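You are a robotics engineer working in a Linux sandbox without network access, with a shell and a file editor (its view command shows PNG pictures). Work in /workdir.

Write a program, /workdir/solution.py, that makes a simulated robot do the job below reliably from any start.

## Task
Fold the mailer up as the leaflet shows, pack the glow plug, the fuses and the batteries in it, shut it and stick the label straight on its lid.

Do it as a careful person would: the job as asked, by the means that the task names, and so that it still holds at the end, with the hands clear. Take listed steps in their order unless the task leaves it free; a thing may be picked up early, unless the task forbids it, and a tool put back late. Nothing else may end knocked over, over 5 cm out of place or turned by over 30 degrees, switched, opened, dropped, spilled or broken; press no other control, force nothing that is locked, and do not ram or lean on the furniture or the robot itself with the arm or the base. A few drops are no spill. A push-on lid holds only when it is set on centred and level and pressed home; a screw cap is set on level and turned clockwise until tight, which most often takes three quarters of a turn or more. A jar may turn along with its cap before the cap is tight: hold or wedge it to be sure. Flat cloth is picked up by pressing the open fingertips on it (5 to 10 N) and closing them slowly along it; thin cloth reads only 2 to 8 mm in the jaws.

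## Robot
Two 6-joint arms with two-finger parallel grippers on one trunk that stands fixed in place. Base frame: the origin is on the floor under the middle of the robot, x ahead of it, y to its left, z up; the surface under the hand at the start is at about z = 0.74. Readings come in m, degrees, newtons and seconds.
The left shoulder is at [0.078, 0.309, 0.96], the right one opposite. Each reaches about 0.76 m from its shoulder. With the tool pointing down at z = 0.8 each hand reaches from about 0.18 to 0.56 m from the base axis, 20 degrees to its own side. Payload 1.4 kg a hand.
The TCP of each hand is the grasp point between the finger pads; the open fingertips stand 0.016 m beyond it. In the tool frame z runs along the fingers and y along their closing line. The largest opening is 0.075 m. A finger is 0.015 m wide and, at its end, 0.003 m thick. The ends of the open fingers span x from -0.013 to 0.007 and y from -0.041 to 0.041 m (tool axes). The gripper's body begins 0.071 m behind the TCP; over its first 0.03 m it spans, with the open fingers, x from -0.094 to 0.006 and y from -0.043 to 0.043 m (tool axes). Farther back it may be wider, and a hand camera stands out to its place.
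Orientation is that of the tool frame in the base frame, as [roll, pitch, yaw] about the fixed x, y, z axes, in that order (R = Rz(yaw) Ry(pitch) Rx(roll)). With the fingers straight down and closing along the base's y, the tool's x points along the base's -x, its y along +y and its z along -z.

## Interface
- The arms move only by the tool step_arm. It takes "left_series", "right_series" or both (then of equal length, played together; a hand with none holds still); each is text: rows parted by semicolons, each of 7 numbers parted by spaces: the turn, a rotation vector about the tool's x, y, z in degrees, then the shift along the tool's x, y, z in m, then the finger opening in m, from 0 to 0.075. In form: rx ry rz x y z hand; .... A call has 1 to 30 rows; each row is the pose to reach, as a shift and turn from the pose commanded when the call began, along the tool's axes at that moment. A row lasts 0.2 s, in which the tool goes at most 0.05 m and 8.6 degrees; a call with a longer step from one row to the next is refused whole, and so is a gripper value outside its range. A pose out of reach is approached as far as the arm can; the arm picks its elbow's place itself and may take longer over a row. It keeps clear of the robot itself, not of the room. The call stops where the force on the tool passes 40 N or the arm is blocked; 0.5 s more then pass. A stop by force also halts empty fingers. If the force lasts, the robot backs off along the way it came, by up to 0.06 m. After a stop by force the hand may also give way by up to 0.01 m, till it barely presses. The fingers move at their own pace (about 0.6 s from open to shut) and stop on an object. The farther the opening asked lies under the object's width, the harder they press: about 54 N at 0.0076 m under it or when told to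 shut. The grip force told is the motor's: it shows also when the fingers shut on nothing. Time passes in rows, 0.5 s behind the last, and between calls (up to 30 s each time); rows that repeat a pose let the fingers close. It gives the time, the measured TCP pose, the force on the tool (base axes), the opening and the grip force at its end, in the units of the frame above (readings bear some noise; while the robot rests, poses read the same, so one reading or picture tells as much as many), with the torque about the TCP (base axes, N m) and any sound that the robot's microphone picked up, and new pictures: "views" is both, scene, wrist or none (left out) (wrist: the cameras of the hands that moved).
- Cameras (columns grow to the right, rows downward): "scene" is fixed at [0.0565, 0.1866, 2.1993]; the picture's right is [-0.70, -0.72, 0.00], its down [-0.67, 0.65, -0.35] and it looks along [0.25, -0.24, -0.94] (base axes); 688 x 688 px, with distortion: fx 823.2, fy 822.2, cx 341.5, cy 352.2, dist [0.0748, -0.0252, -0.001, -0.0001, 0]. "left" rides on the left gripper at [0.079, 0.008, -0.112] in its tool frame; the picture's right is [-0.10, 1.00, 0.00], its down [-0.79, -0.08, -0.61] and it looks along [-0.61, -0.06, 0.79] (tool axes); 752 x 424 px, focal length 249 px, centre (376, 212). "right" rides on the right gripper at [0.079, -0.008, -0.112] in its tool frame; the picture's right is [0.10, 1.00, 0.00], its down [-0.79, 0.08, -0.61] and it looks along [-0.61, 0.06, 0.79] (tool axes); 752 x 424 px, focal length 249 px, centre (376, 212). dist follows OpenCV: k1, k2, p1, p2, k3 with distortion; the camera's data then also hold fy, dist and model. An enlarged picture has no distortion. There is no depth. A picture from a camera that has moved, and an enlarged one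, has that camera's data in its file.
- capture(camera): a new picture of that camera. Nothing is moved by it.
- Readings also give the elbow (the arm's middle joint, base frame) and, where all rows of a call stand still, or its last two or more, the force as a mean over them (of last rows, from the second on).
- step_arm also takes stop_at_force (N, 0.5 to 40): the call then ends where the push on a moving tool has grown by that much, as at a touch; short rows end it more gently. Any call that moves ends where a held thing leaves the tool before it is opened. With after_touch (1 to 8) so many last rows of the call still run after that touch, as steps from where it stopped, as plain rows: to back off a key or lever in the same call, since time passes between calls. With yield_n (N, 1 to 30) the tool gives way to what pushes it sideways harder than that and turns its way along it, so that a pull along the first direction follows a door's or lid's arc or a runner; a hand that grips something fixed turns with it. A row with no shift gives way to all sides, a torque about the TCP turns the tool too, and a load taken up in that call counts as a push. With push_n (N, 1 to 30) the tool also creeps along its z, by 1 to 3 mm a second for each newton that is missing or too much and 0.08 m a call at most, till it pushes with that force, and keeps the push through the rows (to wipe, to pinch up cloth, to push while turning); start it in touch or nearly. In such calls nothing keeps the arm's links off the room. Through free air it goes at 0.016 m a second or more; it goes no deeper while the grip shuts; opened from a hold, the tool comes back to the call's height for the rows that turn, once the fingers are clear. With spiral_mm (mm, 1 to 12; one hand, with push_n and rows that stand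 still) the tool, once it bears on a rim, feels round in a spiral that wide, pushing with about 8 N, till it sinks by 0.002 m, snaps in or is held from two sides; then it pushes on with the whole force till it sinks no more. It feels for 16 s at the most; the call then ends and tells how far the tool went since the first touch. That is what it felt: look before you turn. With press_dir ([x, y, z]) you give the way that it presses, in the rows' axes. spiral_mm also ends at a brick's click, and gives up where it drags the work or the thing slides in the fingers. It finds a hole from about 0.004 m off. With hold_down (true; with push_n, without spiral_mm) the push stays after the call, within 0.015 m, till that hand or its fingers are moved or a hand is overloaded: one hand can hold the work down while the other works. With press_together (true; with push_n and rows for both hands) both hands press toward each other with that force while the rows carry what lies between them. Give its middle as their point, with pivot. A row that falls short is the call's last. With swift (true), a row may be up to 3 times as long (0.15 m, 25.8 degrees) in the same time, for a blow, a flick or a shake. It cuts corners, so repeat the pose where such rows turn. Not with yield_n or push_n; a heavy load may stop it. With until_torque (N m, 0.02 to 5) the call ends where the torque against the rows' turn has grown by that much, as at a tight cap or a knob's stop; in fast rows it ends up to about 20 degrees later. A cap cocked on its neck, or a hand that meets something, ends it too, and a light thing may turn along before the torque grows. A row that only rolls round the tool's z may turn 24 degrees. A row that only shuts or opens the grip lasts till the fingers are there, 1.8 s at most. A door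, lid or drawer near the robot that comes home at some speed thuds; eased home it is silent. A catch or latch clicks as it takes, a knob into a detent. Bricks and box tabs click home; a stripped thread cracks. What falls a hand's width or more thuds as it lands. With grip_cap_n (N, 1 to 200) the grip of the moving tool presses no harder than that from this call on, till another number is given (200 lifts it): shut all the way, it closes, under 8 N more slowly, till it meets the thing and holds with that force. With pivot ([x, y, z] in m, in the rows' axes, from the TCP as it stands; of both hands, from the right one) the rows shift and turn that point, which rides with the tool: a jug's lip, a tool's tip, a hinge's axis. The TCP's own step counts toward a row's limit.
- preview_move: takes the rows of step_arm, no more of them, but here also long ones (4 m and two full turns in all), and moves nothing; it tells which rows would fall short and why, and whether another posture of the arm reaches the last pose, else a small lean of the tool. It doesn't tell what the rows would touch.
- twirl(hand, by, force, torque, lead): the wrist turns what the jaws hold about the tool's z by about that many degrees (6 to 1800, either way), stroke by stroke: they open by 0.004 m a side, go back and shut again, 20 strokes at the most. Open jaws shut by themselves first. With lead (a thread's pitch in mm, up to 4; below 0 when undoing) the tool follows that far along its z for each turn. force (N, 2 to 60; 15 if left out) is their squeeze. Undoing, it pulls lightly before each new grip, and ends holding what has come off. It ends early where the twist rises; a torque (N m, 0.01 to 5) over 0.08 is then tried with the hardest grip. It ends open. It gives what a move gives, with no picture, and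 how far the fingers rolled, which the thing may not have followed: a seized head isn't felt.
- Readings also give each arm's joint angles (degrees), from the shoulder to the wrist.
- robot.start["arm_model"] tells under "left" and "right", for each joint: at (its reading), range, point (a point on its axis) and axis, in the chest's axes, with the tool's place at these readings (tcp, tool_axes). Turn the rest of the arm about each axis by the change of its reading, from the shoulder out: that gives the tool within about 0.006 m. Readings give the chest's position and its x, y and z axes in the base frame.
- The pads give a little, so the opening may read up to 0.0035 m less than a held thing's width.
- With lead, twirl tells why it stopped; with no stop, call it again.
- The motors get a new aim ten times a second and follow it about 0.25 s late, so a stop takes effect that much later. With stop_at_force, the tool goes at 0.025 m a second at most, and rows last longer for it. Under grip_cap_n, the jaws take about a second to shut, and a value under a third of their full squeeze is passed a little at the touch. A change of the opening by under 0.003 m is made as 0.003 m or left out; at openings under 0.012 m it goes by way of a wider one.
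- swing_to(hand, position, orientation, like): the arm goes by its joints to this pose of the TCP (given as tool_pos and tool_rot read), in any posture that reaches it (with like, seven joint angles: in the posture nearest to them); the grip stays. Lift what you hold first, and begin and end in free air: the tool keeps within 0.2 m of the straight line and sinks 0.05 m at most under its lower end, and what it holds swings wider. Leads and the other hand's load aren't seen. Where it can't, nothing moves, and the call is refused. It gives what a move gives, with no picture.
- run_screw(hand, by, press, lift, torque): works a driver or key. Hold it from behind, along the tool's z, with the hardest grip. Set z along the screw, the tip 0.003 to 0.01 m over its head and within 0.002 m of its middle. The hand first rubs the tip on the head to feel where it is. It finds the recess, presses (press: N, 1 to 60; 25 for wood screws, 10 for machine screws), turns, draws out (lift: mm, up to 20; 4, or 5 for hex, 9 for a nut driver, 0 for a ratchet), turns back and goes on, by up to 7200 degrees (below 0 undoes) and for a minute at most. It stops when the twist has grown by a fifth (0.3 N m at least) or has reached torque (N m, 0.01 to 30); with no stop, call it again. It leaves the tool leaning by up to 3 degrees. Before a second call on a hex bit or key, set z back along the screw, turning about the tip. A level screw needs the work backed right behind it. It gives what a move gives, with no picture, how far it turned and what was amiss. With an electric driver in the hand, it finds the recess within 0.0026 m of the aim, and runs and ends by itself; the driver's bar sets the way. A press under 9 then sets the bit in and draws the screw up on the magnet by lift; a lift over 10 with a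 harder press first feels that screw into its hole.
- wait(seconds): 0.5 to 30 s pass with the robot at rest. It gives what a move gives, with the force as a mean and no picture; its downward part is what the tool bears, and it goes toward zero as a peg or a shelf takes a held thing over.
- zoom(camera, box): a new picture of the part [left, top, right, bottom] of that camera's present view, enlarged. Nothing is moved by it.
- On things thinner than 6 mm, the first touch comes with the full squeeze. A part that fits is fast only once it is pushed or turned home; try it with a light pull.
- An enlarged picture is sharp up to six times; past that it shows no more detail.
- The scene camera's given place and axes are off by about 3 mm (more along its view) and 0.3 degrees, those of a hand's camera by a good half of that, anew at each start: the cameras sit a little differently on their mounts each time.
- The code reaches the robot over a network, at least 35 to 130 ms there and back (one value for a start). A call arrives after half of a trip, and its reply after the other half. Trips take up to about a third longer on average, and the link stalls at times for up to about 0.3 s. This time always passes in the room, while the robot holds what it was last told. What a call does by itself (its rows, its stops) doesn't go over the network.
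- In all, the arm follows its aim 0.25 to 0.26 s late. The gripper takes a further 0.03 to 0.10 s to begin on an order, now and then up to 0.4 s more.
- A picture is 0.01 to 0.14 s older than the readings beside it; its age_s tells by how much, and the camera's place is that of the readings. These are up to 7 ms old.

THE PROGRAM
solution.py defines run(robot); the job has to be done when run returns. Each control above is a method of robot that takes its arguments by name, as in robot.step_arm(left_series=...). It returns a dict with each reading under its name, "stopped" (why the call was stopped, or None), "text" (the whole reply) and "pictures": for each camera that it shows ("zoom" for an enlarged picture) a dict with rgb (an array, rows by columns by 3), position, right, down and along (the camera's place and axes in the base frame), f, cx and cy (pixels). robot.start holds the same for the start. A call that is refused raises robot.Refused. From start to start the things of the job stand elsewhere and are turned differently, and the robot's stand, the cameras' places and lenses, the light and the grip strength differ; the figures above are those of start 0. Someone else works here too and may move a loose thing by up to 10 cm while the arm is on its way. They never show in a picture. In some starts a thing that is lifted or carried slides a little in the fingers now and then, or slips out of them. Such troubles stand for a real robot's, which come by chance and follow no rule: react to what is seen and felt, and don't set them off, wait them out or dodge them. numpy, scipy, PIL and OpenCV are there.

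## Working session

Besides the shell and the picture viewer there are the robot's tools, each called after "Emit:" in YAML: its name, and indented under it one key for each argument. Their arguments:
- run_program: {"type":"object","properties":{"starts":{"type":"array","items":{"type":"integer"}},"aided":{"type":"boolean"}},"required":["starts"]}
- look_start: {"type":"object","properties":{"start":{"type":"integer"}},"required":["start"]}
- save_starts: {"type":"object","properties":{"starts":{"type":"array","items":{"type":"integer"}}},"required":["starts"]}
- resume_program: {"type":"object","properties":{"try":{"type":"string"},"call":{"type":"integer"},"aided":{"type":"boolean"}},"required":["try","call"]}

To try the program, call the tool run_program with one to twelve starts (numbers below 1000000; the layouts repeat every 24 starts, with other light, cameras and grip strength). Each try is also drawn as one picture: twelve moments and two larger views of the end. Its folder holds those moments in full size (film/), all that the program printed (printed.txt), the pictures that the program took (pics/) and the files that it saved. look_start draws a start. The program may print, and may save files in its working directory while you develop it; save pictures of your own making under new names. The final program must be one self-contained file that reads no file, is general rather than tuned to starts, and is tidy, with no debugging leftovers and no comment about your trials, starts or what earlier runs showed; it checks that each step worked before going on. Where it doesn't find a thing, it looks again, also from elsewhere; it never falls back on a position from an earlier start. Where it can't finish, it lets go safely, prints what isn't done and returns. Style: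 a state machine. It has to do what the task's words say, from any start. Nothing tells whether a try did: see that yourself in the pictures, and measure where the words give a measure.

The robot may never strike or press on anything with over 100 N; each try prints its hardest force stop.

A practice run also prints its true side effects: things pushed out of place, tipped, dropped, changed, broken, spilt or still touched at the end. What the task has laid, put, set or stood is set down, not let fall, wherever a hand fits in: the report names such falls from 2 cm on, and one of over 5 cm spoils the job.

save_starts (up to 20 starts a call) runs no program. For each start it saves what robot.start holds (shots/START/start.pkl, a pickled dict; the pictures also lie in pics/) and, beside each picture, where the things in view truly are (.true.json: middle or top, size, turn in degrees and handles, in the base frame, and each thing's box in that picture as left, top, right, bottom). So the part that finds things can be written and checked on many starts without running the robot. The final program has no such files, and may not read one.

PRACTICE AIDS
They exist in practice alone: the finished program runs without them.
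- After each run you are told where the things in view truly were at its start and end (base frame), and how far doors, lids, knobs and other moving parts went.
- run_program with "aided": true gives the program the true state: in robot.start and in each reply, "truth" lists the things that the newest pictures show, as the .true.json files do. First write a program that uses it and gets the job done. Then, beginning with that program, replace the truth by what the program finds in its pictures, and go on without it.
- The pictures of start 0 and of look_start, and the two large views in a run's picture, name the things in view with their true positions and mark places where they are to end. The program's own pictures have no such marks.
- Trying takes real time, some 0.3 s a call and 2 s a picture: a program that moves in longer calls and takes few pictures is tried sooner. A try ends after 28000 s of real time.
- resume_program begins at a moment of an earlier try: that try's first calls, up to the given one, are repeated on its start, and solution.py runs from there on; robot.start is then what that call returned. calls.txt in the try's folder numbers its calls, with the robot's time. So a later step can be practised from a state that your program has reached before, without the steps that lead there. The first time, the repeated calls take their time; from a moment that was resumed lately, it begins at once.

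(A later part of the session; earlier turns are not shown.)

```bash
cd /workdir; ls runs | tail -12; for s in 44 27 37; do echo "=== $s"; grep -e grip -e haul -e ' -- ' runs/053_start$s/log.txt | cut -c1-230 | head -70; done
```

```text
050_start44
051_start44
052_start27
052_start31
052_start37
052_start44
053_start25
053_start27
053_start31
053_start34
053_start37
053_start44
=== 44
  3.4 -- survey > lay_plan | @433,30,170 @430,29,169 t0 c4
  6.4 -- lay_plan | @433,30,170 @430,29,169 t0 c7
 24.8 -- raise_walls | fl=16(18) @428,34,170 @430,28,169 t0 c19
 36.8 hauling lag [-2.9 -5.9  0. ] l [ 130.1 -291.5   20.4] aim [ 132.  -285.1   20.6] F [ 1.4  5.6 10.3] | fl=18 @430,28,169 t0
 39.7 -- move_carton | @428,34,170 @430,28,169 t0 c29
 54.7 -- raise_walls | fr=11(12) @431,40,170 @431,36,170 t0 c41
 81.0 -- raise_walls | ba=73(72) li=5(7) @431,40,170 @431,36,170 t0 c56
 97.1 hauling lag [-3.7 -3.   0. ] l [ -68.3 -309.4   17.1] aim [ -65.2 -305.8   17.6] F [5.8 4.3 8.6] | fr=12 li=7 fl=20 @431,36,170 t0
 99.0 -- move_carton | @431,40,170 @431,36,170 t0 c67
126.0 -- raise_walls | fr=79(80) @431,41,170 @431,36,170 t0 c85
150.0 hauling lag [ 0.4 -2.4 -0. ] l [  56.  -312.4   17.9] aim [  55.2 -310.2   16.9] F [-4.6  2.2 11.1] | fr=80 li=7 fl=20 @431,36,170 t0
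151.7 -- move_carton | @431,41,170 @431,36,170 t0 c97
151.7 grip left [ 18.  -62.4  32.3] 2.9 14 18
168.9 hauling lag [-3.  4. -0.] l [67.2  3.5 34.7] aim [70.8  0.  32.2] F [ 2.2 -2.9  1.2] w 2.7 | fr=78 ba=64 li=6 @429,25,-115 t0
170.1 hauled [ 424.6   40.8 -114. ] @427,29,-115 t0
172.4 -- move_mailer | ba=66(64) li=4(6) @425,36,-114 @427,29,-115 t0 c112
172.4 grip right [ 18.  -63.   32.1] 3.1 5 5
190.9 hauling lag [-4.  0. -0.] r [ 37.7 -53.1  33.2] aim [ 39.3 -56.7  32.1] F [-4.   1.  -0.5] w 2.7 | fr=77 ba=64 li=5 @425,31,-93 t0
190.9 hauled [424.3  38.6 -91.3] @425,31,-93 t0
193.4 -- move_mailer | ba=63(64) @425,38,-92 @425,32,-92 t0 c126
219.3 -- fold_ears | ba=58(59) fl=18 RB=83(82) @425,40,-91 @428,30,-92 t0 c142
243.2 -- fold_ears | fr=71(68) RF=87(87) @426,38,-91 @430,29,-92 t0 c158
268.6 -- fold_ears | LB=86(84) @426,40,-91 @433,32,-92 t0 c174
291.9 -- fold_ears | LF=88(89) LB=82(84) @430,41,-91 @434,32,-92 t0 c190
308.4 -- roll_sides | Rto=15(12) @432,41,-91 @436,31,-92 t0 c202
327.1 -- roll_sides | Rou=37(37) Rto=18(19) @434,42,-91 @438,29,-92 t0 c215
361.1 regripped 8 r [90.   0.5 26.3] aim [87.4 -0.8 25.9] F [-2.5  1.5 -0.4] w 9.4 | RF=90 RB=90 Rou=90 Rto=75 Rin=105 LF=96 LB=91 @439,29,-92 t0
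367.9 -- roll_sides | fr=91 ba=87 RB=90(90) Rou=87(90) Rto=88(81) Rin=92(98) @436,43,-91 @438,29,-92 t0 c239
386.0 -- roll_sides > recover | fl=20(19) Rto=87(95) Rin=91(85) Lto=14 @439,41,-90 @439,-20,-91 t0 c252
399.0 -- recover | Rto=88(95) Rin=92(85) Lou=-3 Lto=13(0) @440,4,-87 @440,-21,-90 t0 c262
427.9 -- roll_sides | Rto=88(95) Rin=92(85) Lou=41 @442,-7,-89 @440,-24,-91 t0 c275
459.8 regripped 10 l [-75.2  11.1  39.7] aim [-74.4  13.   39.6] F [ 0.6  1.7 -0.4] w 10.1 | RF=90 RB=90 Rou=90 Rto=95 Rin=84 LF=90 LB=90 Lou=90 Lto=76 Lin=104 @450,-40,-99 t0
466.7 -- roll_sides | Rto=88(95) Rin=92(84) LB=90 Lou=88(90) Lto=87(80) Lin=92(99) @451,-17,-95 @449,-41,-98 t0 c296
466.7 grip right [ 18.  -55.5  32.8] 0.0 3 3
483.8 hauling lag [-0.5 -2.1  0. ] r [  7.6 -79.4  31.5] aim [  9.7 -79.7  32.8] F [-2.7  3.6 -0.8] w 2.3 | fr=90 ba=89 RF=90 Rou=90 Rto=95 Rin=84 LF=90 Lou=90 Lto=80 Lin=99 @425,-23,-93 t0
483.8 hauled [424.5  -2.8 -89.9] @425,-23,-93 t0
486.3 -- move_mailer | Rou=93(90) Rto=87(95) Rin=91(84) @422,-4,-91 @425,-23,-93 t0 c309
504.4 gripped glow plug 21.5 [ 0.7 -0.1 -5.9]
504.4 -- pack > pack | Rto=87(95) Rin=91(84) @422,-4,-91 @425,-23,-93 t0 c320
519.1 -- set_carton_in > check_packing | Rto=87(95) @421,-5,-91 @422,-22,-92 t0 c331
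532.7 -- check_packing > check_packing | Rou=96 Rto=87(95) Lin=90(99) @420,-4,-90 @417,-20,-92 t0 c344
543.7 -- check_packing > check_packing | Rto=88(95) Rin=92(84) Lin=91(99) @416,-3,-90 @416,-20,-92 t0 c356
544.7 -- check_packing | Rto=89(95) Rin=92(84) Lin=91(99) @416,-4,-90 @416,-20,-92 t0 c361
564.3 gripped fuses 39.0 [ 1.1 -1.3  0.1]
564.3 -- pack > pack | Rou=98(90) Rto=89(95) Rin=92(84) @416,-4,-90 @416,-20,-92 t0 c372
579.6 -- set_carton_in > check_packing | Lin=90(99) @418,-4,-91 @416,-20,-92 t0 c383
584.2 -- check_packing | Rin=92(84) Lin=91(99) @417,-4,-91 @416,-20,-92 t0 c388
599.5 gripped batteries 34.7 [ 0.2 -0.5 -0.6]
599.5 -- pack > pack | Rou=98(90) Rin=92(84) @417,-4,-91 @416,-20,-92 t0 c397
615.9 -- set_carton_in > check_packing | Rou=97(90) Rin=92(84) Lou=90 @418,-5,-91 @418,-20,-91 t0 c407
620.3 -- check_packing | Rin=92(84) Lin=90(99) @418,-5,-91 @418,-20,-91 t0 c412
656.8 -- fold_wings | li=1(-0) fl=15 Rto=86(95) Rwi=82(84) Lin=90(99) @420,-5,-90 @420,-20,-91 t0 c437
698.8 -- fold_wings | li=-3(-1) Rto=85(95) Rin=92(84) Lwi=91(89) @421,-8,-92 @423,-21,-92 t0 c463
724.2 -- fold_flap | li=0(1) fl=52(52) Rou=90 Lin=88(99) @422,-8,-92 @424,-22,-92 t0 c479
747.3 -- shut_lid | li=90(92) fl=86(88) Rto=85(95) Lin=88(99) @421,-11,-92 @421,-26,-93 t0 c493
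747.3 grip right [ 0.   0.  62.1] 0.0 7 7
764.2 hauling lag [-8.3  8.1  0. ] r [126.9  12.8  59.8] aim [119.    4.3  62.1] F [-5.7  1.1 10.8] w 70.2 | fr=89 ba=91 li=92 fl=88 RF=90 Rou=90 Rto=95 Rin=84 Rwi=89 Lwi=89 @430,-148,-94 t0
765.4 hauled [ 431.8 -138.   -93.3] @429,-148,-94 t0
767.5 -- move_mailer | li=93(91) fl=83(88) Rto=85(95) Rin=92(84) Rwi=82(89) @433,-138,-93 @429,-148,-94 t0 c506
786.4 -- peel_label | Rto=85(95) Rin=92(84) Rwi=82(89) Lin=88(99) @433,-138,-93 @429,-148,-94 t0 c517
808.4 -- lay_label | Rto=84(95) Rin=92(85) Rwi=82(89) @435,-134,-93 @432,-146,-94 t0 c534
823.9 -- smooth_label | Rto=86(95) Rin=92(85) Rwi=82(89) @436,-133,-93 @435,-147,-94 t0 c548
847.0 regripped 8 l [-90.4  -3.6  61.8] aim [-91.6  -3.3  60.5] F [1.6 1.8 0.8] | RF=90 Rou=90 Rto=95 Rin=85 Rwi=89 LF=90 Lou=90 Lto=81 Lin=98 Lwi=89 @448,-154,-103 t0
856.5 regripped 6 l [-90.3  -2.9  61.3] aim [-91.8  -2.8  60.6] F [2.8 3.4 0.8] | RF=90 Rou=90 Rto=95 Rin=85 Rwi=89 LF=90 Lou=90 Lto=81 Lin=98 Lwi=89 @448,-154,-103 t0
866.1 regripped 10 l [-90.4  -2.9  61.7] aim [-92.6  -2.8  60.7] F [2.7 3.  1. ] | RF=90 Rou=90 Rto=95 Rin=85 Rwi=89 LF=90 Lou=90 Lto=81 Lin=98 Lwi=89 @448,-154,-103 t0
875.4 regripped 5 l [-89.9  -1.5  61.4] aim [-91.8  -1.8  60.3] F [2.9 2.5 1. ] | RF=90 Rou=90 Rto=95 Rin=85 Rwi=89 LF=90 Lou=90 Lto=81 Lin=98 Lwi=89 @448,-154,-103 t0
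885.0 regripped 8 l [-91.8  -1.6  61.6] aim [-92.7  -2.6  60.6] F [3.2 2.8 1.7] | RF=90 Rou=90 Rto=95 Rin=85 Rwi=89 LF=90 Lou=90 Lto=81 Lin=98 Lwi=89 @449,-154,-103 t0
893.2 -- roll_sides | li=87(92) Rto=89(95) Rin=93(85) Rwi=82(89) LF=84(90) Lou=97 Lto=86(81) Lin=89(98) @447,-139,-99 @448,-155,-103 t0 c586
908.3 -- seat_tabs | fl=86 Rin=93(85) Rwi=82(89) LB=31 Lou=97(90) Lin=86(98) @452,-143,-101 @448,-155,-103 t0 c596
920.3 -- seat_tabs | Rin=92(85) Rwi=81(89) LB=83 Lou=96(90) Lin=86(93) @451,-143,-101 @448,-155,-103 t0 c606
=== 27
  4.0 -- survey > lay_plan | @459,122,-92 @463,122,-92 t0 c4
  4.0 grip left [ 0. 10.  4.] -120.0 21 21
 20.7 hauling lag [ 7.6 26.  -0. ] l [ 39.9 -62.6   7. ] aim [ 13.6 -55.9   4. ] F [ 4.7 -5.  13.7] w 70.0 |  @402,114,-97 t0
 21.9 hauled [ 407.3  119.4 -179.4] @410,135,-98 t0
 23.8 -- move_mailer > recover | @407,119,-179 @410,136,-98 t0 c18
 34.1 -- recover > recover | @407,119,-179 @410,136,-98 t0 c27
 56.3 -- recover | ba=-4 li=5 fl=-3 @400,134,-98 @410,136,-98 t0 c38
 83.3 hauling lag [  1.6 -13.6  -0. ] l [-407.3   63.4   22.6] aim [-394.1   67.    17.6] F [ 4.4 -0.6  8.6] |  @410,136,-98 t0
 86.3 -- move_carton | @400,134,-98 @410,136,-98 t0 c50
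 86.3 grip left [ 0. 10.  4.] 0.0 18 18
105.4 hauling lag [10.3  0.7 -0. ] l [27.5 -2.4  5.3] aim [25.4  7.8  4. ] F [-5.   4.1 13.9] w 69.6 |  @421,144,-101 t0
106.6 hauled [394.  118.4 179.7] @420,143,-101 t0
108.4 -- move_mailer | ba=-1(-0) li=1 @414,148,-102 @420,143,-101 t0 c66
108.4 grip left [ 0. 10.  4.] 0.0 18 18
124.7 hauling lag [ 5.3  0.7 -0. ] l [43.7 -5.5  6. ] aim [41.9 -0.5  4. ] F [-5.1  4.1 13.4] w 70.0 |  @421,140,-103 t0
125.9 hauled [398.7 118.3 179.9] @420,138,-103 t0
127.9 -- move_mailer > recover | @399,118,180 @420,138,-103 t0 c80
139.1 -- recover | fl=81 @408,140,-104 @420,138,-103 t0 c91
139.1 grip left [ 0. 10.  4.] 0.0 17 17
167.9 hauling lag [ 5.6 -0.9 -0. ] l [30.1 -3.3  5.7] aim [29.6  2.3  4. ] F [-4.9  3.7 11. ] w 69.3 |  @426,144,-106 t0
169.1 hauled [ 398.5  120.1 -179.6] @426,143,-106 t0
171.0 -- move_mailer | fl=-1 @417,145,-107 @426,143,-106 t0 c105
171.0 grip left [ 0. 10.  4.] 0.0 18 18
188.0 hauling lag [ 5.2 -0.3 -0. ] l [35.  -5.8  6.2] aim [33.8 -0.8  4. ] F [-4.9  3.7 12.9] w 70.0 |  @430,143,-109 t0
189.2 hauled [398.9 119.1 179.9] @429,141,-109 t0
191.0 -- move_mailer | @422,143,-110 @429,141,-109 t0 c121
191.0 grip left [ 0. 10.  4.] 0.0 17 17
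207.4 hauling lag [ 2.  -1.1 -0. ] l [34.1 -6.7  6.2] aim [34.4 -4.5  4. ] F [-5.   3.6 14.5] w 69.6 |  @430,142,-112 t0
207.4 hauled [ 403.   121.1 -179.8] @430,142,-112 t0
209.3 -- move_mailer | @423,143,-113 @429,141,-112 t0 c136
209.3 grip left [ 0. 10.  4.] 0.0 17 17
224.1 hauling lag [ 2.3 -0.  -0. ] l [37.1 -5.3  6.6] aim [36.3 -3.1  4. ] F [-6.4  4.  14.4] w 70.0 |  @428,140,-114 t0
224.1 hauled [ 402.7  120.  -179.8] @428,140,-114 t0
225.9 -- move_mailer | @422,140,-115 @427,139,-114 t0 c149
225.9 grip left [ 0. 10.  4.] 0.0 16 16
241.3 hauling lag [ 2.  -1.1 -0. ] l [33.8 -3.1  5.9] aim [33.9 -0.8  4. ] F [-4.1  4.7 15.3] w 70.0 |  @419,128,-116 t0
241.3 hauled [ 403.   121.1 -179.9] @419,128,-116 t0
243.1 -- move_mailer | @414,127,-117 @418,126,-116 t0 c164
243.1 grip left [ 0. 10.  4.] 0.0 15 15
255.8 hauling lag [ 4.  -0.8 -0. ] l [19.2 -3.6  6.2] aim [18.1  0.4  4. ] F [-5.7  3.9 13.9] w 70.0 |  @421,134,-118 t0
255.8 hauled [ 401.   120.8 -180. ] @421,134,-118 t0
257.6 -- move_mailer | @415,131,-119 @418,132,-118 t0 c176
257.6 grip left [ 0. 10.  4.] 0.0 15 15
272.6 hauling lag [ 2.6 -1.2 -0. ] l [22.  -0.8  6.1] aim [21.8  2.1  4. ] F [-6.2  3.4 14.7] w 69.6 |  @412,125,-119 t0
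272.6 hauled [ 402.4  121.2 -179.6] @412,125,-119 t0
274.4 -- move_mailer | @407,122,-121 @410,123,-119 t0 c191
274.4 grip left [ 0. 10.  4.] 0.0 13 13
287.1 hauling lag [ 5.  -1.6 -0. ] l [13.1  1.2  6.1] aim [12.   6.3  4. ] F [-5.1  1.8 13.1] w 70.0 |  @418,134,-121 t0
288.3 hauled [399.7 121.4 180. ] @418,134,-121 t0
290.1 -- move_mailer | @414,131,-122 @417,133,-121 t0 c205
290.1 grip left [ 0. 10.  4.] 0.0 14 14
303.2 hauling lag [ 3.7  0.5 -0. ] l [26.   2.   6.2] aim [23.6  5.   4. ] F [-5.   3.8 12.2] w 70.0 |  @411,127,-123 t0
303.2 hauled [ 401.2  119.5 -179.7] @411,127,-123 t0
305.0 -- move_mailer | @406,123,-124 @408,125,-123 t0 c218
305.0 grip left [ 0. 10.  4.] 0.0 13 13
319.1 hauling lag [ 3.5  0.1 -0. ] l [11.2  3.4  5.8] aim [9.2 6.2 4. ] F [-5.9  2.7 13.6] w 70.0 |  @404,122,-125 t0
319.1 hauled [ 401.5  119.9 -179.6] @404,122,-125 t0
320.9 -- move_mailer | @400,118,-127 @402,120,-125 t0 c233
320.9 grip left [ 0. 10.  4.] 0.0 12 12
334.3 hauling lag [ 5.   1.8 -0. ] l [5.5 5.3 5.8] aim [1.  8.2 4. ] F [-6.   4.5 11.8] w 70.0 |  @396,117,-128 t0
335.5 hauled [ 399.3  118.8 -179.7] @396,116,-128 t0
337.3 -- move_mailer | @393,114,-130 @396,116,-128 t0 c249
337.3 grip left [ 0. 10.  4.] 0.0 11 11
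350.4 hauling lag [16.5  5.9 -0. ] l [10.1  1.5  5.3] aim [-4.9 10.5  4. ] F [-4.   3.6 14.2] w 70.0 |  @405,126,-130 t0
351.5 hauled [390.  116.8 178.3] @405,126,-130 t0
353.4 -- move_mailer | @403,124,-131 @405,126,-130 t0 c264
353.4 grip left [ 0. 10.  4.] 0.0 12 12
365.7 hauling lag [ 7.4  0.1 -0. ] l [13.1  5.8  5. ] aim [ 8.2 11.3  4. ] F [-6.9  1.4 12.8] w 70.0 |  @405,127,-132 t0
366.9 hauled [ 397.9  120.2 -179.7] @405,127,-132 t0
368.7 -- move_mailer | @403,124,-133 @405,127,-132 t0 c278
=== 37
  3.4 -- survey > lay_plan | @321,11,-101 @321,12,-100 t0 c4
 20.1 hauling lag [ -9.9 -11.4  -0. ] l [-473.   -90.1   20.3] aim [-460.   -97.7   19. ] F [ 6.1 -0.9  9.8] |  @321,12,-100 t0
 22.9 -- move_carton | @321,11,-101 @321,12,-100 t0 c16
 37.2 hauling lag [-3.5 -5.4 -0. ] l [-371.1  136.4   19.2] aim [-365.2  134.    17.6] F [ 6.2 -2.2 11.5] |  @321,12,-100 t0
 40.0 -- move_carton | @321,11,-101 @321,12,-100 t0 c28
 40.0 grip left [ 0. 10.  4.] 150.0 22 22
 57.8 hauling lag [-5.9  6.  -0. ] l [-28.5  86.3   4.5] aim [-33.2  79.4   4. ] F [ 1.2 -6.8  8.2] w 69.9 |  @366,68,-102 t0
 59.0 hauled [414.8  16.   -0. ] @369,69,-102 t0
 61.0 -- move_mailer > recover | @415,16,-0 @370,69,-102 t0 c42
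 87.5 -- recover | li=62 @377,72,77 @370,69,-102 t0 c61
 87.5 grip left [ 0.   0.  62.1] 45.0 18 18
103.7 hauling lag [-21.7 -12.1   0. ] l [  3.7 -67.9  36.7] aim [-12.8 -49.4  62.1] F [1.2 5.2 0.6] w 70.1 |  @370,69,-102 t0
104.9 hauled [404.3  17.3  -0.2] @370,69,-102 t0
106.9 -- move_mailer | li=65(0) @378,68,76 @370,69,-102 t0 c74
106.9 grip left [ 0.   0.  62.1] 45.0 18 18
128.3 hauling lag [-21.9 -12.7   0. ] l [  8.  -62.8  35.8] aim [ -9.4 -44.4  62.1] F [0.2 5.2 0.2] w 70.1 |  @370,69,-102 t0
129.5 hauled [402.9  16.8  -0.5] @370,69,-102 t0
131.5 -- move_mailer | fr=51(0) li=66(0) @385,64,76 @370,69,-102 t0 c87
131.5 grip left [ 0.   0.  62.1] 45.0 14 14
151.6 hauling lag [-6.6 -4.1  0. ] l [ 36.5 -36.8  35.3] aim [ 30.9 -31.3  62.1] F [0.4 4.1 1.3] w 69.9 |  @370,69,-102 t0
152.8 hauled [405.   61.2  -0.6] @370,69,-102 t0
154.9 -- move_mailer > recover | fr=52(0) li=66(0) @405,61,-1 @370,69,-102 t0 c100
193.1 -- recover | li=70 @381,70,76 @370,69,-102 t0 c119
193.1 grip left [ 0.   0.  62.1] 45.0 14 14
210.8 hauling lag [-5.8 -3.7  0. ] l [ 27.2 -36.9  35.6] aim [ 22.2 -32.1  62.1] F [-0.   4.   0.2] w 69.9 |  @370,69,-102 t0
212.0 hauled [403.7  62.8  -0.7] @370,69,-102 t0
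214.1 -- move_mailer > recover | fr=54(0) li=69(0) @404,63,-1 @370,69,-102 t0 c135
259.7 -- recover | @379,70,76 @370,69,-102 t0 c154
259.7 grip left [ 0.   0.  62.1] 135.0 29 29
276.9 hauling lag [20.3 -7.6  0. ] l [ 53.3 -19.3  30.8] aim [ 50.7 -40.8  62.1] F [1.7 4.5 0.6] w 69.9 |  @370,69,-102 t0
278.1 hauled [406.3 119.1 -90.9] @370,69,-102 t0
280.2 -- move_mailer | fr=1(0) li=39(0) @366,66,-104 @370,69,-102 t0 c167
280.2 grip left [ 0. 10.  4.] 150.0 20 20
300.2 hauling lag [ 31.5 -46.7  -0. ] l [-10.1   3.3   4.9] aim [28.2 44.5  4. ] F [-5.1 -6.7 17.5] w 69.6 |  @372,33,-98 t0
301.4 hauled [397.5  27.5  -0.7] @395,-3,-97 t0
303.2 -- move_mailer > recover | li=35(-0) @397,27,-1 @396,-4,-97 t0 c183
316.2 -- recover > recover | @397,27,-1 @396,-4,-97 t0 c192
336.1 -- recover > recover | @397,27,-1 @396,-4,-97 t0 c201
369.9 -- recover | fr=-3(0) li=52 fl=12 @398,-8,80 @396,-4,-97 t0 c220
369.9 grip left [ 0.   0.  62.1] 45.0 19 19
386.4 hauling lag [-22.1 -12.7   0. ] l [ 74.1 -39.   35. ] aim [ 58.1 -19.1  62.1] F [ 1.9  4.8 -0.1] w 69.9 |  @396,-4,-97 t0
387.6 hauled [404.6  17.5  -0.7] @396,-4,-97 t0
389.7 -- move_mailer > recover | li=51(-0) @405,17,-1 @396,-4,-97 t0 c233
420.9 -- recover | li=55 @400,-0,81 @396,-4,-97 t0 c252
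420.9 grip left [ 0.   0.  62.1] 45.0 19 19
437.3 hauling lag [-21.8 -14.    0. ] l [ 70.1 -30.6  35.7] aim [ 52.9 -11.3  62.1] F [1.7 4.4 1.5] w 69.9 |  @396,-4,-97 t0
438.5 hauled [404.1  16.8  -0.5] @396,-4,-97 t0
440.5 -- move_mailer > recover | li=35(-0) @404,17,-1 @396,-4,-97 t0 c265
473.2 -- recover | li=41 fl=60 @405,-0,80 @396,-4,-97 t0 c284
473.2 grip left [ 0. 10.  4.] 30.0 19 19
492.5 hauling lag [ -9.3 -25.2  -0. ] l [60.  -2.5  5. ] aim [33.6  2.8  4. ] F [ 4.2  8.5 14.1] w 69.9 |  @410,8,-99 t0
493.8 hauled [422.1  22.5   2.1] @420,-8,-99 t0
495.8 -- move_mailer > recover | li=39(-0) fl=30 @422,22,2 @421,-10,-99 t0 c300
524.5 -- recover | li=50 @428,-7,79 @421,-10,-99 t0 c319
524.5 grip left [ 0.   0.  62.1] 45.0 19 19
543.0 hauling lag [-21.2 -13.2   0. ] l [70.9 -1.8 34.8] aim [53.8 16.5 62.1] F [1.3 5.3 0.3] w 70.1 |  @420,-9,-99 t0
544.2 hauled [404.6  18.5  -0.8] @420,-9,-99 t0
546.3 -- move_mailer > recover | li=48(-0) @405,18,-1 @420,-9,-99 t0 c333
583.4 -- recover | @417,-3,79 @420,-9,-99 t0 c352
583.4 grip left [ 0.   0.  62.1] 45.0 18 18
602.3 hauling lag [  9.9 -48.9   0. ] l [99.2 28.4 22.3] aim [52.9  9.8 62.1] F [-3.1 -3.6 -1.4] w 70.0 |  @420,-9,-99 t0
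603.5 hauled [413.1  16.4   3.1] @420,-9,-99 t0
```

```bash
cd /workdir; wc -l src/*; cat src/40_skills.py
```

```text
   121 src/00_geom.py
   265 src/10_arm.py
    99 src/20_model.py
   298 src/30_vision.py
   131 src/35_things.py
   308 src/38_moves.py
   419 src/40_skills.py
   235 src/45_goods.py
   145 src/50_plan.py
   299 src/60_job.py
  2320 total


# ---------------------------------------------------------------- skills

HOLD = 24       # the force with which a hand holds the mailer down


def shelf_distance(X):
    """How near points come to the shelf that the robot's arms stand on."""
    return np.max([X[:, 0] - 155, abs(X[:, 1]) - 425, X[:, 2] - 170], 0).min()


def apart(X, Y):
    return cKDTree(X).query(Y)[0].min()


class Worker:
    """The movements that the job is made of. Poses are given in the mailer's frame."""

    def __init__(self, robot):
        self.rig = Rig(robot)
        self.left, self.right = self.rig.arms['left'], self.rig.arms['right']
        self.hand = {1: self.right, -1: self.left}
        self.mailer = Tracker(self.rig)
        self.angles = self.mailer.angles
        self.cartons, self.label = goods(), Label()
        self.things = self.cartons + [self.label]

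    def at(self, T):
        return self.mailer.M @ T

    def way(self, v):
        return self.mailer.M[:3, :3] @ v

    def where(self, arm):
        return inv(self.mailer.M) @ arm.true_pose()

    @staticmethod
    def up(arm, height):
        """The path on which a hand eases off and rises to a height."""
        path = Path(arm).by(NO_FORCE, rows=1 + int(np.linalg.norm(arm.force) > 8))
        rise = height - path.pose[2, 3]
        return path.by(UP * rise) if rise > 3 else path

    def room(self, X, but=None):
        """How near points come to the robot's own shelf or the things on the table."""
        things = [thing.distance(X).min() for thing in self.things if thing.T is not None and thing is not but]
        return min([shelf_distance(X)] + things)

    def clearance(self, arm, poses, shape=None, but=None):
        """How near a hand in these poses comes to the mailer or to anything else."""
        X = np.vstack([arm.body(T, shape) for T in poses])
        return min(self.room(X, but), card_distance(self.angles, apply(inv(self.mailer.M), X)))

    def other(self, arm):
        return self.left if arm is self.right else self.right

    def route(self, arm, T, height=80, alone=True):
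        """A path that rises to a height and goes on to a pose of the base frame, by a detour where it must."""
        other = self.other(arm).body(self.other(arm).true_pose())

        def room(poses):
            hands = [apart(arm.body(step), other) - 14 for step in poses if alone]
            return min([self.clearance(arm, poses)] + hands)

        start = self.up(arm, height).pose
        enough = min(22, room([start, T]) - 3)
        detours = [np.zeros(3), UP * 70, self.way([0, -110, 0]), np.array([-70, 0, 30]), np.array([-110, 0, 90]), np.array([0, 90 * arm.side, 20])]
        ways = [(shifted(start, a), shifted(T, b)) for a in detours for b in detours]
        paths = []
        for A, B in sorted(ways, key=lambda w: gap(start, w[0])[0] + gap(*w)[0] + gap(w[1], T)[0]):
            path = self.up(arm, height).grip(0)
            first = len(path.rows) - 1
            if all(max(gap(start, step)) <= 1 or arm.posture(step) is not None for step in (A, B, T)):
                for step in (A, B, T):
                    if max(gap(path.pose, step)) > 1.5:
                        path.swing(step)
                paths.append((room([arm.forward(row[0]) for row in path.rows[first:]]), path))
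                if paths[-1][0] >= enough:
                    break
        if not paths:
            raise Trouble('the %s hand cannot reach its place' % arm.name)
        return max(paths, key=lambda entry: entry[0])[1]

    def go(self, *goals, height=80, **options):
        """Takes hands to poses of the base frame. One waits for the other as long as it takes to keep them apart."""
        paths = [self.route(arm, T, height, len(goals) == 1) for arm, T in goals]
        if len(paths) == 2:
            tracks = [[path.arm.body(path.arm.forward(row[0])) for row in path.rows] for path in paths]

            def merit(delay):
                n = max(map(len, tracks)) + abs(delay)
                rows = [np.clip(np.arange(n) - max(0, way * delay), 0, len(track) - 1) for track, way in zip(tracks, (1, -1))]
                return min(45, *[apart(tracks[0][i], tracks[1][j]) for i, j in zip(*rows)]) - abs(delay) / 10

            delay = max((0, 4, -4, 9, -9, len(tracks[1]), -len(tracks[0])), key=merit)
            paths[delay < 0].rows[:0] = paths[delay < 0].rows[:1] * abs(delay)
        self.rig.play(*paths, **options)

    def park(self, *arms):
        """Takes hands out to their own sides, from where their cameras overlook the mailer."""
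        y = np.clip(self.mailer.M[1, 3], -100, 140)
        self.go(*[(arm, pose([300, y + 305 * arm.side, 190], attitude(130 * arm.side, (150 * arm.side, 12)))) for arm in arms])

    def look(self):
        """Checks the mailer's place and creases with the hands' cameras, and seeks it if it is elsewhere."""
        pictures = [self.rig.picture(name) for name in HANDS]
        if self.mailer.observe(*pictures):
            return
        known = self.mailer.x[Tracker.PLACE].copy()
        for picture in pictures + [self.rig.picture('scene')]:
            self.mailer.place(*self.mailer.search(picture, known, 120, 60), 8, 3)
            if self.mailer.observe(*pictures):
                return
        self.mailer.place(*known)
        raise Trouble('the mailer is not to be seen')

    def approach(self, height, *goals, **options):
        """Takes hands to this height above their places and looks; again if the mailer has been moved."""
        for _ in range(3):
            before = self.mailer.M
            self.go(*[(arm, self.at(raised(T, height))) for arm, T in goals], height=max(height, 80), **options)
            self.look()
            if max(gap(before, self.mailer.M)) < 15:
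                return
        raise Trouble('the mailer does not lie still')

    def hold(self, arm, T, force, against=NO_FORCE):
        """A hand comes down on the card and presses."""
        T = self.at(T)
        against = self.way(against)
        self.rig.play(Path(arm).grip(0).to(shifted(T, UP * 10), rows=3).to(T, -UP * 3).to(T, (against - UP * force) / 2))
        if abs(arm.true_pose()[2, 3] - T[2, 3]) > 14:
            raise Trouble('the %s hand did not come down on the card' % arm.name)
        excess = np.clip(arm.felt[2] - force / 2, -4, 10)
        self.rig.play(Path(arm).to(T, against - UP * (force - excess), rows=2))
        REP('hold', arm)

    def pinch(self, arm, T, depth=45, force=30):
        """Takes a panel between the fingers."""
        self.rig.play(Path(arm).grip(30).to(self.at(shifted(T, -T[:3, 2] * depth)), rows=2).to(self.at(T), step=15))
        self.rig.settle(arm, self.at(T), 2.5)
        self.rig.play(Path(arm).grip(0).dwell(3), grip_cap_n=force)
        REP('pinched', arm)
        if arm.width < 1:
            raise Trouble('the fingers missed the card')

    def unpinch(self, arm):
        path = Path(arm).to(arm.true_pose(), rows=2).grip(30).dwell(3)
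        self.rig.play(path.by(-path.pose[:3, 2] * 60), grip_cap_n=200)

    def clamp(self, arm, sign):
        """Draws the ears at one side together, which stands the front and the back wall upright."""
        bias = 0
        for _ in range(5):
            walls = np.array([self.angles[name] for name in WALLS])
            reach = next((r for r in range(35, 45) if on_ears(self.angles, sign, r)[1] < OPEN), 45)
            path = Path(arm)
            for t in np.r_[0, 0, np.linspace(0, 1, 9)]:
                T, opening = on_ears({**self.angles, **dict(zip(WALLS, walls + t * (94 - walls)))}, sign, reach)
                above = not path.rows
                path.grip(opening).to(self.at(shifted(T, [0, bias, 10 * above])), -UP * min(14, 1.5 * len(path.rows)), rows=1 + 2 * above)
            self.rig.play(path.dwell())
            REP('clamped', arm)
            self.mailer.expect({name: 88 for name in WALLS}, UNSURE)
            self.look()
            front, back = (self.angles[name] for name in WALLS)
            if min(front, back) > 85:
                return
            bias += np.clip(0.25 * (front - back), -2.5, 2.5)
            self.rig.play(self.up(arm, 80))
            self.mailer.expect({name: min(self.angles[name], 76) for name in WALLS}, 6)
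            self.look()
        raise Trouble('the front and the back wall do not come upright')

    def withdraw(self, height, *arms):
        self.rig.play(*[self.up(arm, height) for arm in arms])
        self.look()

    def touch(self, move):
        """One hand holds the mailer, and the other comes against the card where the bend begins."""
        arm, holder, bend = self.hand[move.sign], self.hand[-move.sign], move.bend
        touch, aside = bend.pose(bend.start), bend.aside(bend.start)
        beside = shifted(touch, aside * 12)
        above = shifted(beside, -touch[:3, 2] * 55)
        if move.holding == 'pinch':
            self.go((arm, self.at(pose([move.sign * 170, 0, 170], leaning(0, 45, move.sign)))))
            self.approach(90, (holder, move.held))
            self.pinch(holder, move.held)
            self.rig.play(Path(holder).to(holder.true_pose(), -UP * 14, rows=2))
            self.approach(80, (arm, above))
        elif move.holding == 'clamp':
            self.approach(90, (holder, move.held), (arm, above))
            self.clamp(holder, -move.sign)
        else:
            self.approach(80, (holder, move.held), (arm, above))
            self.hold(holder, move.held, np.clip(10 * bend.push + bend.inward, 19, HOLD), aside * min(6, 2 + bend.inward))
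        self.mailer.expect({name: self.angles[name] for name in bend.outcome(bend.start)}, 5)
        self.mailer.expect({bend.crease: bend.start}, UNSURE)
        height = touch[2, 3] - standing(touch[:3, :3], 0, 0)[2, 3]
        down = -UP * np.interp(height, [0, 3], [3.5 if bend.inward > 3 else 1, 0])
        path = Path(arm).grip(bend.opening(bend.start)).to(self.at(above)).to(self.at(blend(above, beside, 0.75))).to(self.at(beside), down, rows=2)
        self.rig.play(path.to(self.at(touch), down - self.way(aside) * bend.inward, rows=3).dwell())
        error = self.where(arm)[:3, 3] - touch[:3, 3]
        LOG('touch', bend.crease, error, 'F', self.mailer.M[:3, :3].T @ arm.felt)
        if bend.inward > 3:
            bend.shift = np.clip(error, -6, 6)

    def follow(self, arm, bend, start, goal):
        path = Path(arm)
        for angle in np.linspace(start, goal, int((goal - start) / 11) + 2)[1:]:
            path.grip(bend.opening(angle)).to(self.at(bend.pose(angle)), self.way(bend.force(angle)), 10 if bend.inward > 3 else 30)
        return path

    def stroke(self, arm, bend, goal):
        """Bends a crease towards the goal, harder while the fingers lag behind, and tells the angle reached."""
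        angles = np.arange(bend.start, goal + 30)
        places = np.array([bend.pose(angle)[:3, 3] for angle in angles])
        marks = [bend.start] + [mark for mark in (60, 100, 125) if bend.start + 20 < mark < goal - 12] + [goal] * 4
        for start, mark in zip(marks, marks[1:]):
            self.rig.play(self.follow(arm, bend, start, mark))
            here = self.where(arm)[:3, 3]
            misses = np.linalg.norm(places - here, axis=1)
            reached = angles[misses.argmin()]
            REP('   stroke %.0f/%.0f off %.0f push %.1f out %.1f' % (reached, mark, misses.min(), bend.push, bend.outward), arm)
            if misses.min() > 32 or reached > goal - 2 - bend.inward / 2:
                break
            along, across = bend.directions(reached)
            bend.push += np.clip(0.2 * (bend.pose(mark)[:3, 3] - here) @ across, -1, 2)
            if reached > 50:
                bend.outward += np.clip(0.2 * (places[misses.argmin()] - here) @ along, -1, 1.5)
        return reached

    def release(self, arm, bend, angle):
        """The fingers go back with the card until it stays, and get clear of it."""
        path, rest = Path(arm), bend.left_at(angle)
        for step in np.linspace(angle, rest, int((angle - rest) / 15) + 2)[1:]:
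            path.to(self.at(shifted(bend.pose(step), bend.aside(step) * 12 * (bend.inward > 3))))
        self.mailer.expect(bend.outcome(angle), 6)
        self.rig.play(path.by(self.way(bend.aside(rest)) * 12).by(-path.pose[:3, 2] * 55))

    def fold(self, move):
        """Bends a crease past the angle at which it is to stay, lets it set, and looks at it."""
        arm, holder = self.hand[move.sign], self.hand[-move.sign]
        self.touch(move)
        reached = self.stroke(arm, move.bend, move.goal)
        if move.goal > 60:
            self.rig.wait(3)
            REP('   dwell', arm)
        self.release(arm, move.bend, reached)
        if move.holding == 'pinch':
            self.withdraw(90, arm)
            self.unpinch(holder)
        else:
            self.withdraw(90, arm, holder)

    def roll(self, move):
        """Raises a side, rolls it in and draws its tabs into their slots. Tells how many of them clicked."""
        arm, holder, roll = self.hand[move.sign], self.hand[-move.sign], move.bend
        self.touch(move)
        self.rig.play(self.follow(arm, roll, roll.start, move.goal))
        REP('rolled', arm)
        before, here = self.rig.clicks, arm.true_pose()[:3, 3]
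        for pinch in (8, 6, 10, 5, 8):
            if self.squeeze(arm, roll.sign, here):
                self.draw_down(arm, pinch)
            if self.rig.clicks > before:
                break
            self.rig.play(Path(arm).to(arm.true_pose()).grip(arm.width + 6).dwell())
        self.rig.play(Path(arm).to(arm.true_pose(), rows=2).grip(arm.width + 22).dwell(2))
        self.rig.play(self.up(arm, 80 if self.rig.clicks > before else 115), grip_cap_n=200)
        REP('up', arm)
        self.mailer.know(roll.outcome(move.goal), 3 if self.rig.clicks > before else UNSURE)
        self.withdraw(80, holder)
        return self.rig.clicks - before

    def squeeze(self, arm, sign, place):
        """Shuts a double wall, and tells whether it did. The hand rocks outward meanwhile, which lifts the tabs over the base."""
        inward, outward, upright = (pose(place, self.way(leaning(31, lean, sign))) for lean in (-7, 4, 0))
        self.rig.play(Path(arm).to(inward, step=10).grip(0).dwell(2).to(outward, rows=3).dwell().to(upright).dwell(), grip_cap_n=25)
        REP('squeezed', arm)
        return arm.width < 11

    def draw_down(self, arm, pinch):
        """Grips a shut double wall so lightly that the fingers slide down it, and take the inner wall along."""
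        self.rig.play(Path(arm).to(arm.true_pose()).grip(arm.width + 4).dwell())
        self.rig.play(Path(arm).grip(0).dwell(4), grip_cap_n=pinch)
        REP('regripped %d' % pinch, arm)
        self.rig.play(Path(arm).by(-UP * 2, force=-UP * 21, rows=5).dwell())
        REP('slid', arm)

    def seat(self, arm, sign, y):
        """Presses a double wall down by its top, which drives its tabs home."""
        T = standing(leaning(28, 0, sign), sign * 88.5, y, WALL + 1)
        self.approach(85, (arm, T))
        self.hold(arm, T, 18)
        self.rig.play(Path(arm).dwell(3))
        self.withdraw(85, arm)

    def crease_flap(self, arm, holder, sign):
        """Takes the flap between the fingers and turns it over as far as the wrist allows."""
        def grasp(lid, flap):
            return self.at(on_flap({**self.angles, 'lid': lid, 'flap': flap}, sign))

        def through(*stages):
            path = Path(arm)
            for lid, flap in between(stages):
                path.to(grasp(lid, flap))
            return path

        T = on_flap(self.angles, sign)
        self.approach(80, (arm, shifted(T, -T[:3, 2] * 55)), (holder, on_wall(-sign)))
        self.hold(holder, on_wall(-sign), 20)
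        start = self.angles['lid'], self.angles['flap']
        self.pinch(arm, on_flap(self.angles, sign), 52)
        far = next(flap for flap in range(104, 60, -2) if arm.solve(grasp(-14, flap + 4), arm.aim)[1] < 1)
        self.rig.play(through(start, (-14, far)).dwell(2))
        REP('turned %d' % far, arm)
        self.rig.wait(2)
        self.rig.play(through((-14, far), (0, KEPT * far)))
        self.unpinch(arm)
        self.mailer.expect({'flap': KEPT * far, 'lid': 0}, UNSURE)
        self.withdraw(90, holder)

    def astride(self, arm, sign, panel, *stages):
        """The path through stages of lid angle, flap angle, the hand's lean, its opening and its downward push."""
        path = Path(arm)
        for lid, flap, lean, opening, push in between(stages):
            T = on_corner({**self.angles, 'lid': lid, 'flap': flap}, sign, lean, opening, panel)
            path.grip(opening).to(self.at(T), -UP * push)
        return path

    def tuck(self, arm, sign):
        """Pinches the corner of lid and flap, and brings it down so that the flap goes in behind the front wall."""
        self.approach(0, (arm, shifted(on_corner(self.angles, sign, 10, 46, 'flap'), UP * 30)))
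        lid, flap = self.angles['lid'], self.angles['flap']
        T = self.at(on_corner(self.angles, sign, 10, 46, 'flap'))
        self.rig.play(Path(arm).grip(46).to(shifted(T, UP * 15), rows=3))
        self.rig.settle(arm, shifted(T, UP * 15), 2)
        self.rig.play(Path(arm).to(T, -UP, rows=2))
        REP('landed', arm)
        self.rig.play(self.astride(arm, sign, 'flap', (lid, flap, 10, 46, 1), (max(lid, 5), flap + 15, 10, 46, 5), (max(lid, 8), 95, 8, 46, 5),
                                   (max(lid, 14), 118, 3, 44, 5), (max(lid, 24), 120, 0, 36, 5), (max(lid, 30), 132, 5, 26, 3), (45, 132, 20, 26, 2.5),
                                   (72, 130, 45, 26, 2)), grip_cap_n=15)
        REP('over', arm)
        self.rig.play(self.astride(arm, sign, 'lid', (72, 130, 45, 26, 2), (76, 100, 18, 36, 3), (80, 95, 15, 56, 4), (91, 90, 15, 56, 14)).dwell(3), grip_cap_n=200)
        self.rig.play(self.up(arm, 140))
        self.mailer.expect({'lid': 88, 'flap': 90}, UNSURE)
        self.look()

    def grips(self):
        """The poses in which a hand can slide the mailer in its present shape, and whether it pinches or presses."""
        angles = self.angles
        if angles['lid'] > 45:
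            places, attitudes = [(0, 0, LID)], [(camera, lean) for lean in (15, 30) for camera in range(0, 360, 45)]
        elif angles['front'] > 45:
            return [on_front(angles, camera, 18, 15) for camera in (0, 180)], True
        elif angles['back'] > 30:
            places, attitudes = [(0, -2, CARD)], [(-90, 32), (-90, 42)]
        else:
            places = [(x, y, CARD) for x, y in ((0, 10), (0, 85), (0, 165), (-140, 0), (140, 0))]
            attitudes = [(camera, lean) for lean in (12, 0, 27) for camera in range(0, 360, 30)]
        return [standing(attitude(camera, (camera, lean)), *place) for place in places for camera, lean in attitudes], False

    def best_grip(self, grips, course):
        """The hand and the grip that follow the most poses of a course, and their number."""
        def suits(arm, T):
            return (T[0, 3] > 325 and abs(wrap(bearing(T[:3, 0]) - bearing(arm.points[0] - T[:3, 3]))) < 120
                    and all(arm.posture(step) is not None for step in (T, raised(T, 90))) and self.room(arm.body(T)) > 12)

        best = None, None, 1
        for G in grips:
            for arm in sorted(self.hand.values(), key=lambda arm: np.linalg.norm(self.at(G)[:3, 3] - arm.points[0])):
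                if best[2] < len(course) and suits(arm, course[best[2]] @ G):
                    count = next((n for n, M in enumerate(course) if not suits(arm, M @ G)), len(course))
                    best = (arm, G, count) if count > best[2] else best
        if best[0] is None:
            raise Trouble('the mailer is out of reach')
        return best

    def slide(self, course):
        """Slides the mailer along a course of poses, as far as one grip reaches."""
        grips, pinching = self.grips()
        arm, G, count = self.best_grip(grips, course)
        LOG('grip', arm.name, G[:3, 3], bearing(G[:3, 0]), count, len(course))
        self.park(self.other(arm))
        self.approach(90, (arm, G))
        if max(gap(course[0], self.mailer.M)) > 20:
            return
        if pinching:
            self.pinch(arm, G, force=20)
        else:
            self.rig.play(Path(arm).grip(OPEN - 5).to(self.at(shifted(G, UP * 12)), rows=4))
            self.rig.settle(arm, self.at(shifted(G, UP * 12)), 2)
            self.rig.play(Path(arm).to(self.at(G), -UP * 3).to(self.at(G), -UP * 13, rows=3).dwell())
        held = shifted(G, (self.where(arm) - G)[:3, 3] * [1, 1, 0])
        start = arm.true_pose()
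        self.haul(arm, [M @ held for M in course[:count]], 0 if pinching else 13)
        M = arm.true_pose() @ inv(start) @ self.mailer.M
        self.mailer.place(*apply(M, held[:3, 3])[:2] - (turn(UP * bearing(M[:3, 0])) @ held[:3, 3])[:2], bearing(M[:3, 0]))
        LOG('hauled', self.mailer.x[24:27], true_place())
        if pinching:
            self.unpinch(arm)
        else:
            self.rig.play(Path(arm).to(arm.true_pose(), rows=3).by(UP * 90))
        self.look()

    def haul(self, arm, track, force):
        """A hand that presses with this force on something slides it along a track, and makes up for its lag in the end."""
        path = Path(arm)
        for A, B in zip(track, track[1:]):
            step = B[:3, 3] - A[:3, 3]
            push = force * (step / max(np.linalg.norm(step), 8) / 2 - UP)
            path.to(B, push, 16)
        self.rig.play(path.dwell())
        lag = (track[-1] - arm.true_pose())[:3, 3] * [1, 1, 0]
        REP('hauling lag %s' % lag, arm)
        if np.linalg.norm(lag) > 5:
            self.rig.play(Path(arm).by(lag, force=push, rows=2).dwell())
```

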